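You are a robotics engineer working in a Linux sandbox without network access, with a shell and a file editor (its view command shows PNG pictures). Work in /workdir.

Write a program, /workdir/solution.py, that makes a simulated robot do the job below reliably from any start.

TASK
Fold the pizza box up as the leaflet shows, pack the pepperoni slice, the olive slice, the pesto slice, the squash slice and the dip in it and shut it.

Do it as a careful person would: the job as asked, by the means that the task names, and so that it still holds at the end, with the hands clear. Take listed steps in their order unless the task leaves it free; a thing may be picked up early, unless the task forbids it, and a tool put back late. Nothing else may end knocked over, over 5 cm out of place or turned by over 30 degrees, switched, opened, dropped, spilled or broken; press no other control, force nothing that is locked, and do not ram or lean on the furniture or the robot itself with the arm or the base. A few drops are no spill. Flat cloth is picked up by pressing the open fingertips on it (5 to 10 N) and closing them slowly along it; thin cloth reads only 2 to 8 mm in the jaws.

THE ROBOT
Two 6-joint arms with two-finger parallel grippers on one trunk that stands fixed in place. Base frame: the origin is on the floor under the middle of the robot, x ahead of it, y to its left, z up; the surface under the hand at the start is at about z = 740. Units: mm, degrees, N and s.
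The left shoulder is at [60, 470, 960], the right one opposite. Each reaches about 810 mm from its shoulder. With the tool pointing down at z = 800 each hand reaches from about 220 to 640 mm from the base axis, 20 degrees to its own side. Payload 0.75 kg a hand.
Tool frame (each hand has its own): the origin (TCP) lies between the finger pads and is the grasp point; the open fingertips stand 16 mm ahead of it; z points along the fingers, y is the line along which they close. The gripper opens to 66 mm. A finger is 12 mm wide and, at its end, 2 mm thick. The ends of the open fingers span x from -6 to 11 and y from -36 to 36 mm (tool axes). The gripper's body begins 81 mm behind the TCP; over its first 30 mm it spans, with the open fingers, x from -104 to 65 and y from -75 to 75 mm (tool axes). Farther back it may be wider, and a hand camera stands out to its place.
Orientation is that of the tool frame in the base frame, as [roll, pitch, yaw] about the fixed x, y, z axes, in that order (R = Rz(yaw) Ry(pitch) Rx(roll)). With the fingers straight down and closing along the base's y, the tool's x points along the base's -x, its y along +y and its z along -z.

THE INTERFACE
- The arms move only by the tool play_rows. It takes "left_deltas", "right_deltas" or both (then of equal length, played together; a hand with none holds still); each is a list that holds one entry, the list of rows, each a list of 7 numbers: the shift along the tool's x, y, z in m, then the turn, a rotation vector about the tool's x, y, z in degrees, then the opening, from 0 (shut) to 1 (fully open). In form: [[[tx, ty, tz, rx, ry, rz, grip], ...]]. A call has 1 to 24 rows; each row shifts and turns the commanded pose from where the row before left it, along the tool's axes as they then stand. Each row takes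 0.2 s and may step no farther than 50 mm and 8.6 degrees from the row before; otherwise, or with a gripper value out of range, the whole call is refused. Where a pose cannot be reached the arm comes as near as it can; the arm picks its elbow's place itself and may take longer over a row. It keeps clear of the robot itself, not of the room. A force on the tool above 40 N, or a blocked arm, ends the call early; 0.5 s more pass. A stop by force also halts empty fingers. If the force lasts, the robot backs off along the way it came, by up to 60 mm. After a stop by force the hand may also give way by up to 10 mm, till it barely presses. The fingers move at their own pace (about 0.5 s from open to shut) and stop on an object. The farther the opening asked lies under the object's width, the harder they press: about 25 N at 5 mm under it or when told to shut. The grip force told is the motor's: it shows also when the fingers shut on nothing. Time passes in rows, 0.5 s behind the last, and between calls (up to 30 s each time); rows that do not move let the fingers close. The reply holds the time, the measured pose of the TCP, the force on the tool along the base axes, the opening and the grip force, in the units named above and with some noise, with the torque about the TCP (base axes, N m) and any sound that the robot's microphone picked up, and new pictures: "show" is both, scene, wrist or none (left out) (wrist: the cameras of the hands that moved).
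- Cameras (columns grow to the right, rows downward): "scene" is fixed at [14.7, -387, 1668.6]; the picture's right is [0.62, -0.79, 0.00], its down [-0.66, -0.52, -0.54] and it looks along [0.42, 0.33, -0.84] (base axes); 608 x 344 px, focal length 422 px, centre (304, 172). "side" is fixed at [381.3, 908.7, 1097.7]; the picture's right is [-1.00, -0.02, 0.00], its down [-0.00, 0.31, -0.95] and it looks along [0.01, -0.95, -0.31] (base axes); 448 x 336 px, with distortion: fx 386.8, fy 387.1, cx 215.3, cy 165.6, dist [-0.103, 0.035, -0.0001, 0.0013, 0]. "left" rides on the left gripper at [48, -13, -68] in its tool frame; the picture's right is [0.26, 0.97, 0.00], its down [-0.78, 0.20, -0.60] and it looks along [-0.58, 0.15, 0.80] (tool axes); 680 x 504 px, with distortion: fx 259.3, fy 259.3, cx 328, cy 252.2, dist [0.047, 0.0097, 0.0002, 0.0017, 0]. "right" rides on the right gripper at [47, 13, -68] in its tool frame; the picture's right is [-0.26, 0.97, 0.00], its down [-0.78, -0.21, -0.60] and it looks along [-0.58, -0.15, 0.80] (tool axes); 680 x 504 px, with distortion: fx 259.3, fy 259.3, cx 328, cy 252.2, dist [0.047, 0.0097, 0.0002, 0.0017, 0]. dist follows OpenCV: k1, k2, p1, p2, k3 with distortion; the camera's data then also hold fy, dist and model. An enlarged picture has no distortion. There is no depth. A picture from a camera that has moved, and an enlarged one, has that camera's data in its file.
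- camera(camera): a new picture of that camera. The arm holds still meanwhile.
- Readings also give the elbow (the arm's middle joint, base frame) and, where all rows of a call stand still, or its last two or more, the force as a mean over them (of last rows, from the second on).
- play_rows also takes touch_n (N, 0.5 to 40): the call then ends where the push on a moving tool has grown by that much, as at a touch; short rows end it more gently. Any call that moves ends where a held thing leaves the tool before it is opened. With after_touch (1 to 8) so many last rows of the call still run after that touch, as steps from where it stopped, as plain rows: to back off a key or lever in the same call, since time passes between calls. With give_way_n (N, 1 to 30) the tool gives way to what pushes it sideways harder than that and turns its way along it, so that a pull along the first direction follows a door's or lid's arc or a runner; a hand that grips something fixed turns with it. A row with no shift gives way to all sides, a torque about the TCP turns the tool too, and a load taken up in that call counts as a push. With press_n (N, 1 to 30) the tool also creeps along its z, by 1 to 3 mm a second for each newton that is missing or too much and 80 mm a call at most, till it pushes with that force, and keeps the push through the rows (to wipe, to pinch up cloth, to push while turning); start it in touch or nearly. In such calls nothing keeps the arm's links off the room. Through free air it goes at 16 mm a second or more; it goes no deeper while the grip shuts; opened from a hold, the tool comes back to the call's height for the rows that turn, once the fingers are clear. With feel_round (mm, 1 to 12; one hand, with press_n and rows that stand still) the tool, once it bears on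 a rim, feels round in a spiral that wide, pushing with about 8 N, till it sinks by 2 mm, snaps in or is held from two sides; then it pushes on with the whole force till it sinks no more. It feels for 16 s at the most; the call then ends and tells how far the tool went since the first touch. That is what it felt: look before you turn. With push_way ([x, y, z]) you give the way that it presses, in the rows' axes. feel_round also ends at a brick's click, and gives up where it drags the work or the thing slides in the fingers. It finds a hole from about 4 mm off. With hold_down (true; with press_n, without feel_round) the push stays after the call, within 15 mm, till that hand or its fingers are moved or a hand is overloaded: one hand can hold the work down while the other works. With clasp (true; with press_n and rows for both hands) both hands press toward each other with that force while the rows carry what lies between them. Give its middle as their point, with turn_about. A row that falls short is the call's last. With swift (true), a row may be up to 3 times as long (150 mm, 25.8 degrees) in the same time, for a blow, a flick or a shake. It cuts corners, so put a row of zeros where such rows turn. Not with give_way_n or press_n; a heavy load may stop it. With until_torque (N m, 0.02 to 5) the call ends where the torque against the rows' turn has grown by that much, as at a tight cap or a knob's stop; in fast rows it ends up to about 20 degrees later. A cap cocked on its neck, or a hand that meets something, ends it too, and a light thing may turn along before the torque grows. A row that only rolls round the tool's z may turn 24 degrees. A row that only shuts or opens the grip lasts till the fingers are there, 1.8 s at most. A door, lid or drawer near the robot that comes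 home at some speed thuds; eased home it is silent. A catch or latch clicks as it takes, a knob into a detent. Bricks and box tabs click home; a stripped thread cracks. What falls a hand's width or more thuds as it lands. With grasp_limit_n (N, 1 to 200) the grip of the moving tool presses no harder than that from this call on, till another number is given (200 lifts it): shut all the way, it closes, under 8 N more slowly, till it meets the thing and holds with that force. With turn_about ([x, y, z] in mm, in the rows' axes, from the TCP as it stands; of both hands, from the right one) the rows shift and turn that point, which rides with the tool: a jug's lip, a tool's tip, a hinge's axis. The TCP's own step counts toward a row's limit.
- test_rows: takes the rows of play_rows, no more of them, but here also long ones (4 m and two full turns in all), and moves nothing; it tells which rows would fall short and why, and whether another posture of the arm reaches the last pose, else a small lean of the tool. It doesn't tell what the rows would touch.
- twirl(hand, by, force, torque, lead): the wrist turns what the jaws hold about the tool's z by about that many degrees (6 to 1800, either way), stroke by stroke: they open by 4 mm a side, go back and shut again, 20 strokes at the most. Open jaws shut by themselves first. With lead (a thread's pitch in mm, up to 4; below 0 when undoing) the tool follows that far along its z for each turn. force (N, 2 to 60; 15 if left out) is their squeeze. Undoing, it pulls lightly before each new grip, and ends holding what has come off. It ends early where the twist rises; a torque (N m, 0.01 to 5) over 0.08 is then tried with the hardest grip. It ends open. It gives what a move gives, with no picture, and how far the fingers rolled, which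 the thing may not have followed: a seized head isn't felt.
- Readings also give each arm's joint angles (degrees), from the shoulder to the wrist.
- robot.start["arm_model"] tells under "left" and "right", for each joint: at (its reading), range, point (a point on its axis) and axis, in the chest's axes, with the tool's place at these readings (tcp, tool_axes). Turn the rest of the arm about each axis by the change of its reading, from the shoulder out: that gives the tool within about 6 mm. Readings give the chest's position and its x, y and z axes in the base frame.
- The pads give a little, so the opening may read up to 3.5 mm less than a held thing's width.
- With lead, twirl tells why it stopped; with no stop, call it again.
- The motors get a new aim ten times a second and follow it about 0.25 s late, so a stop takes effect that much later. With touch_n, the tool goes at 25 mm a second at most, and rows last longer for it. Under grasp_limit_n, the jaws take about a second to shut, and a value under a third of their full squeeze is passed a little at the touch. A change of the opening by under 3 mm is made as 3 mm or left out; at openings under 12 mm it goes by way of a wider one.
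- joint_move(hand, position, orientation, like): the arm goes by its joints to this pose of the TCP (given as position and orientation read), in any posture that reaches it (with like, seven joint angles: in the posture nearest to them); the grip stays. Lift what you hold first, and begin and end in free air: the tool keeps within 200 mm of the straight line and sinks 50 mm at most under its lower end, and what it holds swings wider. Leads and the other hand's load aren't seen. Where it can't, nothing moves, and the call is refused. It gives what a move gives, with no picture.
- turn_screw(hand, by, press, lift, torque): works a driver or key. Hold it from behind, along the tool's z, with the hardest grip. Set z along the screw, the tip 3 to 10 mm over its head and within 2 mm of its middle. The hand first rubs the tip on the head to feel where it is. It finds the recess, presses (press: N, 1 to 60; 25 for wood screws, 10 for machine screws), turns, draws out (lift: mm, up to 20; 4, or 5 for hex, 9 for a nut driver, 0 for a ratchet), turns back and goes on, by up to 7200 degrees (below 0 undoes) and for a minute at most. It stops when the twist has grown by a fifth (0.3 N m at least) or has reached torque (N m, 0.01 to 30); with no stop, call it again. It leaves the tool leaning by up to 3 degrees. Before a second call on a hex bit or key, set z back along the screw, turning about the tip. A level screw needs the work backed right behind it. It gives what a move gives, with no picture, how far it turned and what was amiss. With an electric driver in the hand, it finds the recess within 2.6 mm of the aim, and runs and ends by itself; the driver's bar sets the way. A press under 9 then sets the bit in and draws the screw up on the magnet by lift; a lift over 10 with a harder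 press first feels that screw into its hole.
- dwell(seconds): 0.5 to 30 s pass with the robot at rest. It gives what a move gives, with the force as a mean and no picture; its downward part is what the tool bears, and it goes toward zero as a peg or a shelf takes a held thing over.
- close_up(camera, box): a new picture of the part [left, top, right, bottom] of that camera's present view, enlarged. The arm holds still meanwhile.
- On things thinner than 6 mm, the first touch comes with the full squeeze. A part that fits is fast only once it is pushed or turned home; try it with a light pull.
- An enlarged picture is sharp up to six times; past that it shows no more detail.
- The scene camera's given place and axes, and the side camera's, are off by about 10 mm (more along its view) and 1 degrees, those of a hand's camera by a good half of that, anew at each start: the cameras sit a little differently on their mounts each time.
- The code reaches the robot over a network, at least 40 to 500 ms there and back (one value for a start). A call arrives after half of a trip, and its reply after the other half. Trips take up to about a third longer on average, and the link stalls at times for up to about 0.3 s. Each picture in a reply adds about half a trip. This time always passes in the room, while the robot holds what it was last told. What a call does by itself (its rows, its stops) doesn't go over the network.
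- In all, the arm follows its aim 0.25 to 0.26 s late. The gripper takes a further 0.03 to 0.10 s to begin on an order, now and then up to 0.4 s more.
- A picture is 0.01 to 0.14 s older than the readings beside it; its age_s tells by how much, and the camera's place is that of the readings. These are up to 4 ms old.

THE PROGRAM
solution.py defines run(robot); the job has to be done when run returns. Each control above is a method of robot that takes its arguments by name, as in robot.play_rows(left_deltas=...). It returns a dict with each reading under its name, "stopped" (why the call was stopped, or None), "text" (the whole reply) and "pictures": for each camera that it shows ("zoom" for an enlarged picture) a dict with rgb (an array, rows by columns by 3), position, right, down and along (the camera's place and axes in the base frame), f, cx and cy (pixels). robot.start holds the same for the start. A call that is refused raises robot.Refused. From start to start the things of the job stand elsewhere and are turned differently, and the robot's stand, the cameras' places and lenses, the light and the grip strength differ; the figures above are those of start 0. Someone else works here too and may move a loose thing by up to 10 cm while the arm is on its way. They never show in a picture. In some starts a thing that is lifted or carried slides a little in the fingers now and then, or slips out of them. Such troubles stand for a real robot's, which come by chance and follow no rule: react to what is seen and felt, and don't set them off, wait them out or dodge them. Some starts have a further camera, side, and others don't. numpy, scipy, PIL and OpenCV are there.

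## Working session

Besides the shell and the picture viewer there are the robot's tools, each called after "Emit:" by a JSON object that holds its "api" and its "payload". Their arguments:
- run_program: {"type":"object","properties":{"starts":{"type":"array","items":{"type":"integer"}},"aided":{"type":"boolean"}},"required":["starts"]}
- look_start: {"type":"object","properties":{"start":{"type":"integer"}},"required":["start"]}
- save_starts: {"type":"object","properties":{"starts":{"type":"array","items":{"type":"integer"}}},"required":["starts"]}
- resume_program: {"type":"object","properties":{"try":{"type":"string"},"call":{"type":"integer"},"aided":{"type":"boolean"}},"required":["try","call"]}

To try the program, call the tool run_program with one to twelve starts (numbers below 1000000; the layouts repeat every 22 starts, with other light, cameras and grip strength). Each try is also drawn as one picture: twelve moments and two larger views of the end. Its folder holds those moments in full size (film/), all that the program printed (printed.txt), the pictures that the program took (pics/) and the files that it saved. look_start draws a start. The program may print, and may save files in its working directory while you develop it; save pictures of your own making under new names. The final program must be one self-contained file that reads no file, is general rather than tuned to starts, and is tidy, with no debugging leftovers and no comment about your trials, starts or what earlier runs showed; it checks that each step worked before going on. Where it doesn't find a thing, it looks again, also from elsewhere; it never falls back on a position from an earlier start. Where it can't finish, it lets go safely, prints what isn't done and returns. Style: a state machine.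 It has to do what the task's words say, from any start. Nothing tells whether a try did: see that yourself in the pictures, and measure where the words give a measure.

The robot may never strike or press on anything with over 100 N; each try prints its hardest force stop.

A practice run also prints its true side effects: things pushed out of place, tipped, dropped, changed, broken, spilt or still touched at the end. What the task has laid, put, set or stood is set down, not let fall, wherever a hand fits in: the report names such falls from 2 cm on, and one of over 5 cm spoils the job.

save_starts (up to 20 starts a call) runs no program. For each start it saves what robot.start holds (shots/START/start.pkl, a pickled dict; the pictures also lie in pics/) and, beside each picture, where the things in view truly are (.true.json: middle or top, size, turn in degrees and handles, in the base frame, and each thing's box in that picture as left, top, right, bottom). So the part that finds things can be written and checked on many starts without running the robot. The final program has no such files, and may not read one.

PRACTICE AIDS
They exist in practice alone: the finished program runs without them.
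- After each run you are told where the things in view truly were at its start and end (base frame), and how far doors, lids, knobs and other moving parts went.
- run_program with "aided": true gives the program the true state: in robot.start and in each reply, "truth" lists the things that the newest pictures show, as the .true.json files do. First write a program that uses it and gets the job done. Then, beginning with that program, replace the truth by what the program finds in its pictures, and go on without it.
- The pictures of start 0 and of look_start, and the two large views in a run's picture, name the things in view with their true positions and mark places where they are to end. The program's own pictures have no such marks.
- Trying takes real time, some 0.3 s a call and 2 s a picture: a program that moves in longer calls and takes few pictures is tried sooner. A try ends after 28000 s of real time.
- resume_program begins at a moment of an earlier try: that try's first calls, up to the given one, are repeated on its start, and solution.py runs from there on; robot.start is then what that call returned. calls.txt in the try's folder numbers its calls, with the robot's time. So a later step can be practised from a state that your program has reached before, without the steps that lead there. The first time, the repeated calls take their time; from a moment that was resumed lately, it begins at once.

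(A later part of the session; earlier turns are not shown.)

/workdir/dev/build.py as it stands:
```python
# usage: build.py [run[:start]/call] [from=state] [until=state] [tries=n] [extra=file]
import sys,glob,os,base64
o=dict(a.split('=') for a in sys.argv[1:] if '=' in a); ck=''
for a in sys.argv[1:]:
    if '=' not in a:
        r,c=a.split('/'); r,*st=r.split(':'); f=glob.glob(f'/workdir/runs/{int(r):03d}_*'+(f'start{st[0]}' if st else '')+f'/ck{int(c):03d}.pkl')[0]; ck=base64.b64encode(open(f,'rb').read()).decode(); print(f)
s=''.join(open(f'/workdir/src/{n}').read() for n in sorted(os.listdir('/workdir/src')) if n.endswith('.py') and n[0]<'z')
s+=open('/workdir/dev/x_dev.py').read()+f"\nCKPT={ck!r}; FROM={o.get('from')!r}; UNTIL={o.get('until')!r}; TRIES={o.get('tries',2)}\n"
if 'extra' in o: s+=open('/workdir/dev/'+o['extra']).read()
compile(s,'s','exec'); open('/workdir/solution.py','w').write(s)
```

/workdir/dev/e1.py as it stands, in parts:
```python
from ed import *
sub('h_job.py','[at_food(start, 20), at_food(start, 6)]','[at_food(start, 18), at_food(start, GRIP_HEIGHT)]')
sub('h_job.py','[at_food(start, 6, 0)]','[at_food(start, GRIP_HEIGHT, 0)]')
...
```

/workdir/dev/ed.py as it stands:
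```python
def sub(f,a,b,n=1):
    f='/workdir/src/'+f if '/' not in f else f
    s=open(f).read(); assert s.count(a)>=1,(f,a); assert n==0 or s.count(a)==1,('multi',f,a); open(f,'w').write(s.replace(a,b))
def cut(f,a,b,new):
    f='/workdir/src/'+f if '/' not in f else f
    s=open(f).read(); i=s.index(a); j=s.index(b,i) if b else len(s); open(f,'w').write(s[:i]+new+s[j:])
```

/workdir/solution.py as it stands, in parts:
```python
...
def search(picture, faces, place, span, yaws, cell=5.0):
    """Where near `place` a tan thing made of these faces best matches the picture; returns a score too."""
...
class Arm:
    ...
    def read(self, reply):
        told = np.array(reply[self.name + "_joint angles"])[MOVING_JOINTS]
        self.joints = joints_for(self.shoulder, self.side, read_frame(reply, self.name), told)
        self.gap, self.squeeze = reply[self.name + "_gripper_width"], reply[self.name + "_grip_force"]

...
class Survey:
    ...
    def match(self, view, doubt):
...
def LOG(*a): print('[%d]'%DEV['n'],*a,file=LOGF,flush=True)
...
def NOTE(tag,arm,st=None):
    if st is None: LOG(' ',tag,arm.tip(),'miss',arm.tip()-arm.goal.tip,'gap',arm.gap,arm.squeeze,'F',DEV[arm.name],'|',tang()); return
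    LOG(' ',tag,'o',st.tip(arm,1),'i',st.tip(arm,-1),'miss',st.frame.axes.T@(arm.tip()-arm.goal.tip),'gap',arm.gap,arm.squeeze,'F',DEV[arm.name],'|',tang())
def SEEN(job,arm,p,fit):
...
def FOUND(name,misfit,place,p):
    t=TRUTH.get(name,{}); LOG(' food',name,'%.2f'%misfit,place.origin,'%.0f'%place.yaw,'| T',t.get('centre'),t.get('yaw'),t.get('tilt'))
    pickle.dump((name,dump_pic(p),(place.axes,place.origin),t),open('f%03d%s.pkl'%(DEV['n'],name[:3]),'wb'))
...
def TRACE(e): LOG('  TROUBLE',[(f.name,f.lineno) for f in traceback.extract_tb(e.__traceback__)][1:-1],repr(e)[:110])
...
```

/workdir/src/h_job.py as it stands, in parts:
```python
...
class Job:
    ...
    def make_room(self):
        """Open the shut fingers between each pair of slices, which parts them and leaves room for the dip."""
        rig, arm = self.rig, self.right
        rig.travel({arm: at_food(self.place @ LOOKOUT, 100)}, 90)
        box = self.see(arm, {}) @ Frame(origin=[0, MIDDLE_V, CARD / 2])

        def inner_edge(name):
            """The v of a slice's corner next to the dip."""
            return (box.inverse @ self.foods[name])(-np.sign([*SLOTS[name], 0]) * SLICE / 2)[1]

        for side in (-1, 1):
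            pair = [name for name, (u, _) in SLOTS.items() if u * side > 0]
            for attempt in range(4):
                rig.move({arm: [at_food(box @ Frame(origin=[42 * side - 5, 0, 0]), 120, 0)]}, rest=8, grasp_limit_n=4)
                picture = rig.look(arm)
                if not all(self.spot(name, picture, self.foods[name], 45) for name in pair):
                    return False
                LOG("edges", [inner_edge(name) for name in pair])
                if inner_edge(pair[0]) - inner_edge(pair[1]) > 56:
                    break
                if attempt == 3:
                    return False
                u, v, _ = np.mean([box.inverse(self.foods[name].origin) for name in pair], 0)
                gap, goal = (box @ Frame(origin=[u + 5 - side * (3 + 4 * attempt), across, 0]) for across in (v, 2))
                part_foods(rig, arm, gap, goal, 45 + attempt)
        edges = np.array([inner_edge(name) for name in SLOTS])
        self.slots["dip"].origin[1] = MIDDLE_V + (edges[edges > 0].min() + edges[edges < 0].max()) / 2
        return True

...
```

```bash
cd /workdir; cat src/c_box.py src/e_cal.py
```

```text
# ----------------------------------------------------------------- the box

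CARD = 2.4
FLOOR_Z = TABLE_Z + CARD / 2
Panel = namedtuple("Panel", "parent pivot axis outline")


def both_halves(half):
    return half + other_half(half)


def other_half(outline):
    return [(-u, v) for u, v in reversed(outline)]


SIDE = [(91.3, -93.3), (141.6, -93.3), (141.6, 93.3), (91.3, 93.3)]
FRONT_EAR = [(93.8, -152.7), (130, -152.7), (140.3, -132), (140.3, -92.8), (93.8, -92.8)]
BACK_EAR = [(93.8, 92.8), (140.3, 92.8), (140.3, 130.5), (130.3, 150), (93.8, 150)]
WING = [(87.3, 152.3), (93, 153.5), (101, 158.5), (109, 166), (117, 176.5), (124, 188), (130.3, 200),
        (130.3, 307), (87.3, 323)]
INNER = [(33, -201), (35, -203.3), (66, -203.3), (68, -201), (85.5, -201), (88.7, -152)]
PANELS = {
    "floor": Panel(None, None, None, both_halves([(91.3, -95.7), (91.3, 95.7)])),
    "far side": Panel("floor", (91.3, 0), (0, -1), SIDE),
    "near side": Panel("floor", (-91.3, 0), (0, 1), other_half(SIDE)),
    "far front ear": Panel("far side", (117, -92.8), (-1, 0), FRONT_EAR),
    "near front ear": Panel("near side", (-117, -92.8), (-1, 0), other_half(FRONT_EAR)),
    "far back ear": Panel("far side", (117, 92.8), (1, 0), BACK_EAR),
    "near back ear": Panel("near side", (-117, 92.8), (1, 0), other_half(BACK_EAR)),
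    "front wall": Panel("floor", (0, -95.7), (-1, 0), both_halves([(92.3, -146.2), (92.3, -95.7)])),
    "wall top": Panel("front wall", (0, -146.2), (-1, 0), both_halves([(89, -152), (89, -146.2)])),
    "inner wall": Panel("wall top", (0, -152), (-1, 0), both_halves(INNER)),
    "back wall": Panel("floor", (0, 95.7), (1, 0), both_halves([(91.7, 95.7), (91.7, 146.5)])),
    "lid": Panel("back wall", (0, 146.5), (1, 0), both_halves([(87.5, 146.5), (87.5, 329.5)])),
    "far wing": Panel("lid", (87.3, 238), (0, -1), WING),
    "near wing": Panel("lid", (-87.3, 238), (0, 1), other_half(WING)),
    "lid flap": Panel("lid", (0, 329.5), (1, 0), both_halves([(82.3, 329.5), (71.3, 372.5)])),
}


def rim(outline, spacing=5.0):
    """Points round an outline, and the unit direction of the outline at each."""
    corners = np.array([(u, v, 0.0) for u, v in outline])
    points, ways = [], []
    for a, b in zip(corners, np.roll(corners, -1, 0)):
        count = max(1, int(norm(b - a) / spacing))
        points.append(a + (b - a) * (np.arange(count)[:, None] + 0.5) / count)
        ways.append(np.tile((b - a) / norm(b - a), (count, 1)))
    return np.vstack(points), np.vstack(ways)


RIMS = {name: rim(panel.outline) for name, panel in PANELS.items()}
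RIM_PANEL = np.concatenate([[name] * len(points) for name, (points, _) in RIMS.items()])


def panel_frames(angles):
    frames = {"floor": Frame()}
    for name, panel in PANELS.items():
        if panel.parent:
            axes, pivot = turn(np.array([*panel.axis, 0.0]) * angles.get(name, 0.0)), np.array([*panel.pivot, 0.0])
            frames[name] = frames[panel.parent] @ Frame(axes, pivot - axes @ pivot)
    return frames


def rim_points(angles, face=0.0, along=0.0):
    """All rim points in the box frame, moved toward the inner face and along the rim by these lengths."""
    frames = panel_frames(angles)
    face = np.broadcast_to(face, len(RIM_PANEL))
    return np.vstack([frames[name](points + along * ways + face[RIM_PANEL == name, None] * UP)
                      for name, (points, ways) in RIMS.items()])


def card_mask(picture, view, angles):
    """Where the box covers the picture; `view` maps the box frame to the camera's."""
    mask = np.zeros(picture.size[::-1], np.uint8)
    for face in (-CARD / 2, CARD / 2):
        points = view(rim_points(angles, face))
        pixels = np.round(picture.project(points) * 8).astype(np.int32)
        for name in PANELS:
            chosen = (RIM_PANEL == name) & (points[:, 2] > 15)
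            if chosen.sum() > 2:
                cv2.fillPoly(mask, [pixels[chosen]], 1, shift=3)
    return mask


def silhouette(picture, view, angles):
    """The rim points that lie on the box's outline in this view, their face and their outward normal."""
    middle = view(rim_points(angles))
    pixels = picture.project(middle)
    along = picture.project(view(rim_points(angles, along=0.5))) - pixels
    normal = along[:, ::-1] * [1, -1] / (np.linalg.norm(along, axis=1)[:, None] + 1e-9)
    thick = picture.project(view(rim_points(angles, CARD / 2))) - pixels
    half = np.abs((thick * normal).sum(1))[:, None]
    mask = card_mask(picture, view, angles).astype(np.float32)
    covered = [sum(sample(mask, (pixels + sense * (half + d) * normal)[None])[0] for d in (2.5, 5)) > 0.3
               for sense in (1, -1)]
    normal *= np.where(covered[0], -1, 1)[:, None]
    chosen = (covered[0] != covered[1]) & picture.shows(pixels) & (middle[:, 2] > 30)
    return chosen, np.sign((thick * normal).sum(1)) * CARD / 2, normal


def card_edges(picture, pixels, normal, reach):
    """Search along each normal for card giving way to the table; returns offsets and where one was found."""
    offsets = np.arange(-reach - 4, reach + 4.1, 0.5)
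    colours = picture.colours(pixels[:, None] + offsets[:, None] * normal[:, None])
    warm, red = warmth(colours), colours[..., 0] - colours[..., 2]
    plausible = (warm[:, :-16] > 0.06) & (warm[:, 16:] < -0.015) & (colours[:, 16:, 2] > 40)
    offset, strength = strongest((red[:, 6:-10] - red[:, 10:-6]) * plausible, offsets[8:-8], reach)
    return offset, strength > 6


Sighting = namedtuple("Sighting", "place seen angles information agree expected")


def fit_box(picture, place, angles, slack, drift=(0.01, 0.01), hinges=(), reaches=(14, 8, 4, 3, 3), guess=()):
    """Fit the box's outline to a picture.

    `slack` and `drift` give the doubt (degrees, mm) in the camera's pose and in the box's place on the
    table; `hinges` maps the creases to be measured to the doubt in their angles.  `seen` in the result is
    the box's frame as this camera's hand must take it, with the hand's own small error folded in.
    """
    hinges = dict(hinges)
    spread = [slack[0]] * 3 + [slack[1]] * 3 + [drift[0], drift[1], drift[1]] + list(hinges.values())

    def state(x):
        moved = corrected(place, [0, 0, x[6], x[7], x[8], 0])
        folded = {**angles, **{name: angles.get(name, 0.0) + d for name, d in zip(hinges, x[9:])}}
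        return moved, corrected(picture.frame, x).inverse @ moved, folded

    x = np.concatenate([guess, np.zeros(len(spread) - len(guess))])
    for reach in reaches:
        _, view, folded = state(x)
        chosen, face, normal = silhouette(picture, view, folded)
        if chosen.sum() < 8:
            return None
        fixed = rim_points(angles, face)

        def outline(y):
            _, view, folded = state(y)
            return picture.project(view(rim_points(folded, face) if hinges else fixed))[chosen]

        normal = normal[chosen]
        offset, found = card_edges(picture, outline(x), normal, reach)
        edge = outline(x) + offset[:, None] * normal
        for _ in range(3):
            x, information = robust_step(lambda y: ((outline(y) - edge) * normal).sum(1)[found],
                                         x, spread, max(0.4, reach / 8))
    moved, view, folded = state(x)
    good = found & (np.abs(((outline(x) - edge) * normal).sum(1)) < 1.2)
    return Sighting(moved, picture.frame @ view, folded, information, RIM_PANEL[chosen][good], RIM_PANEL[chosen])


def best_fit(fits):
    return max(filter(None, fits), key=lambda s: len(s.agree) - 0.3 * len(s.expected), default=None)


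def box_faces(angles):
    frames = panel_frames(angles)
    return [frames[name]([(u, v, 0) for u, v in panel.outline]) for name, panel in PANELS.items()]


def search(picture, faces, place, span, yaws, cell=5.0):
    """Where near `place` a tan thing made of these faces best matches the picture; returns a score too."""
    half, eye = int(420 / cell), picture.frame.origin
    ground = grid(span[0] + half * cell, span[1] + half * cell, cell) + place.origin
    ahead = picture.frame.inverse(ground)
    pixels = picture.project(ahead)
    warm = warmth(picture.colours(pixels)) * (picture.shows(pixels) & (ahead[..., 2] > 50))
    evidence = (warm > 0.07) * np.float32(1) - (warm < -0.03) * np.float32(1.5)
    best = (-np.inf, place)
    for yaw in yaws:
        turned, shape = corrected(place, [0, 0, yaw, 0, 0, 0]), np.zeros((2 * half + 1,) * 2, np.uint8)
        for corners in map(turned, faces):
            shadow = eye + (corners - eye) * (eye[2] - place.origin[2]) / np.maximum(eye[2] - corners[:, 2:], 30)
            cv2.fillPoly(shape, [np.round((shadow - place.origin)[:, :2] / cell + half).astype(np.int32)], 1)
        ring = cv2.dilate(shape, np.ones((int(60 / cell) + 1,) * 2, np.uint8)) - shape
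        score = cv2.matchTemplate(evidence, (shape - 1.5 * ring).astype(np.float32), cv2.TM_CCORR) / shape.sum()
        row, column = np.unravel_index(np.argmax(score), score.shape)
        if score[row, column] > best[0]:
            best = score[row, column], Frame(turned.axes, ground[row + half, column + half])
    return best


def search_blank(picture):
    return search(picture, box_faces({}), Frame(origin=[425, 0, FLOOR_Z]), (195, 220), range(-60, 61, 4))[1]


# ------------------------------------------------------------- calibration

# Left-hand views of the blank: x, y, height, facing, tilted toward, tilt.  The right hand's are mirrored.
SURVEY = ((290, 40, 290, 0, 0, 0), (330, 130, 110, -45, 150, 15), (420, 230, 130, -100, -30, 15),
          (320, 250, 140, -70, 60, 25), (480, 130, 100, -125, -50, 20), (400, 30, 120, 60, -80, 25))
PARKED = (330, 330, 200, -20, 0, 0)


def station(arm, x, y, height, facing, toward, tilt):
    mirror = -arm.side
    return way([x, mirror * y, TABLE_Z + height], hand_axes(mirror * facing, mirror * toward, tilt))


class Survey:
    """Views of the flat blank, which give the joints' offsets, the cameras' mounts and the blank's place."""

    def __init__(self, arms, place):
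        self.arms, self.views, self.rough, self.place = arms, [], place, place
        self.mounts = {arm: (np.zeros(6), np.diag(1 / np.square([0.5] * 3 + [5.0] * 3))) for arm in arms}
        self.x = np.zeros(3 + 12 * len(arms))

    def add(self, arm, joints, picture):
        self.views.append([arm, joints, picture, None])
        self.mounts[arm] = fit_mount([p for a, _, p, _ in self.views if a is arm], arm.given_mount)
        self.match(self.views[-1], 4.0)
        self.solve()

    def match(self, view, doubt):
        arm, joints, picture, _ = view
        picture.frame = arm.chain(joints + arm.offsets)[0] @ arm.mount
        starts = [(self.place, guess) for guess in np.vstack([np.zeros(3), np.eye(3) * doubt, -np.eye(3) * doubt])]
        fit = best_fit(fit_box(picture, place, {}, (4, 15), reaches=(30, 20, 12, 8, 4, 3, 3), guess=guess)
                       for place, guess in starts + [(search_blank(picture), ())])
        view[3] = None
        if fit and len(fit.agree) > max(40, len(fit.expected) / 2):
            noise = np.linalg.inv(fit.information)[:6, :6] + np.diag(np.square([0.12] * 3 + [0.6] * 3))
            view[3] = fit.seen.inverse @ picture.frame, np.linalg.cholesky(np.linalg.inv(noise)).T

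    def unpack(self, x):
        own = {arm: x[3 + 12 * k:15 + 12 * k] for k, arm in enumerate(self.arms)}
        return own, corrected(self.rough, [0, 0, *x[:3], 0])

    def misfits(self, x):
        """How far each view lies from the model, in units of its own noise."""
        own, place = self.unpack(x)
        rows = []
        for arm, joints, _, (in_box, weight) in (view for view in self.views if view[3]):
            camera = arm.chain(joints + own[arm][:6])[0] @ corrected(arm.given_mount, own[arm][6:])
            found = place @ in_box
            rows.append(weight @ np.concatenate([turn_of(camera.axes @ found.axes.T), camera.origin - found.origin]))
        return np.reshape(rows, (-1, 6))

    def solve(self):
        def residual(x, trust):
            terms = [x[:3] / [3, 20, 20], (self.misfits(x) * trust[:, None]).ravel()]
            for arm, y in self.unpack(x)[0].items():
                terms += [y[:6] / 2.5, np.linalg.cholesky(self.mounts[arm][1]).T @ (y[6:] - self.mounts[arm][0])]
            return np.concatenate(terms)

        for tolerance in (30, 6, 2, 2):
            trust = 1 / np.sqrt(1 + np.mean(self.misfits(self.x)**2, 1) / tolerance**2)
            self.x = least_squares(residual, self.x, args=(trust,), method="lm", max_nfev=80).x
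        own, self.place = self.unpack(self.x)
        for arm, y in own.items():
            arm.offsets, arm.mount = y[:6], corrected(arm.given_mount, y[6:])
            arm.goal = arm.way_at(arm.wanted, arm.goal.jaw)

    def finish(self):
        """Match all views anew; returns how many of each arm's views agree with the result."""
        for view in self.views:
            self.match(view, 1.0)
        self.solve()
        good = np.mean(self.misfits(self.x)**2, 1) < 6
        owners = [view[0] for view in self.views if view[3]]
        return {arm: sum(ok for ok, owner in zip(good, owners) if owner is arm) for arm in self.arms}
```

```bash
cd /workdir; grep -E "edges|parted|food dip" runs/066_start42/log.txt | cut -c1-130; cat dev/sm.py
cat > dev/final.py <<'E'
# builds the final solution.py: src without the dev-only lines
import os,re,ast,subprocess
s=''.join(open(f'/workdir/src/{n}').read() for n in sorted(os.listdir('/workdir/src')) if n.endswith('.py') and n[0]<'z')
s=''.join(l for l in s.splitlines(True) if not re.match(r'\s*(NOTE|SEEN|FOUND|LOG|TRACE)\(',l))
assert not re.search(r'\b(NOTE|SEEN|FOUND|LOG|TRACE|tbox)\b',s)
s=s.rstrip()+'\n'
compile(s,'s','exec'); open('/workdir/solution.py','w').write(s)
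names={n.id for n in ast.walk(ast.parse(s)) if isinstance(n,ast.Name) and isinstance(n.ctx,ast.Load)}|{n.attr for n in ast.walk(ast.parse(s)) if isinstance(n,ast.Attribute) and isinstance(n.ctx,ast.Load)}
for n in ast.walk(ast.parse(s)):
    d=n.name if isinstance(n,(ast.FunctionDef,ast.ClassDef)) else n.id if isinstance(n,ast.Name) and isinstance(n.ctx,ast.Store) else None
    if d and d not in names and not d.startswith('_'): print('unused',d,n.lineno)
print(len(s.splitlines()),'lines; longest',max(map(len,s.splitlines())))
E
python3 dev/final.py; python3 -m pyflakes solution.py 2>&1 | head
```

```text
[446] edges [np.float64(10.698251375969434), np.float64(-9.057576666708126)]
[454]   parted [363.8 -80.4 749.4] miss [-0.2 -0.7 -0.8] gap 44.3 0.0 F [-6. -8.  5.] | wt=91.2 iw=87.9 fw=89.4 fs=89.3 nfe=89.6 n
[457] edges [np.float64(30.589409900291045), np.float64(-27.11827199623902)]
[459] edges [np.float64(11.718681602714394), np.float64(-8.439671393873471)]
[468]   parted [438.7 -75.3 750.2] miss [-0.4  1.   0. ] gap 45.6 0.0 F [-2. -3.  4.] | wt=91.2 iw=87.9 fw=89.4 ffe=89.6 fs=89.3 n
[471] edges [np.float64(36.66943376142628), np.float64(-26.853402663747158)]
[473]  food dip 0.30 [ 488.7 -334.7  750. ] 0 | T [501.0, -334.0, 760.0] -93.0 0
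[475]  food dip 0.18 [ 494.  -336.7  750. ] 0 | T [501.0, -334.0, 760.0] -93.0 0
[477]  food dip 0.29 [ 492.7 -336.7  750. ] 0 | T [501.0, -334.0, 760.0] -93.0 0
[481]  food dip 0.48 [-4.   1.3  0. ] -0 | T [347.0, -111.0, 824.0] -90.0 0
[489]  food dip 0.31 [399.7 -81.3 742.4] -87 | T [405.0, -80.0, 753.0] 179.0 0
# sm.py RUN : one line per start; per state: calls, p=pinches o=pushes s=slides, ! = failed
import sys,re,glob
for d in sorted(glob.glob(f'/workdir/runs/{int(sys.argv[1]):03d}_*')):
    out=[];low=[];ang={}
    for l in open(d+'/log.txt'):
        m=re.match(r'\[(\d+)\] +(.*)',l)
        if not m: continue
        n,t=int(m[1]),m[2]
        if t.startswith('STATE'):
            w=[x for x in re.sub(r' t=.*','',t).split()[1:] if x!='the']; name=''.join(x[0] for x in w[1:]) if w[0] in('fold','raise','tuck') else w[1][:3] if w[0]=='pack' else w[0][:4]; n0=n; c={'p':0,'o':0,'s':0,'r':0}
        elif t.startswith('pinch'): c['p']+=.5
        elif t.startswith('over'): c['o']+=1
        elif t.startswith('slid'): c['s']+=.5
        elif t.startswith('press') or t.startswith('gripped') or t.startswith('parted'): c['r']+=1
        elif t.startswith('see'):
            a,e=map(int,t.split()[2:4])
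            if a<.45*e: low.append(f'{name}@{n}:{a}/{e}')
        elif t.startswith('END'):
            out.append(name+('!' if 'False' in t else '')+':%d'%(n-n0)+''.join(k+'%g'%v for k,v in c.items() if v>1 or k=='s' and v))
        for k,v in re.findall(r'\b(\w+)=(-?[\d.]+)',t.split('|')[-1] if '|' in t else ''): ang[k]=v
    print(d[-9:].split('_')[-1],' '.join(out)); 
    if low: print('   low',' '.join(low[:8]))
unused run 1659
1672 lines; longest 133
python3.13: No module named pyflakes
```

```bash
cd /workdir/dev; python3 - <<'E'
from ed import *
sub('h_job.py','for across in (v, 2))','for across in (v, 1))')
E
python3 build.py tries=5
```

```text
(no output)
```

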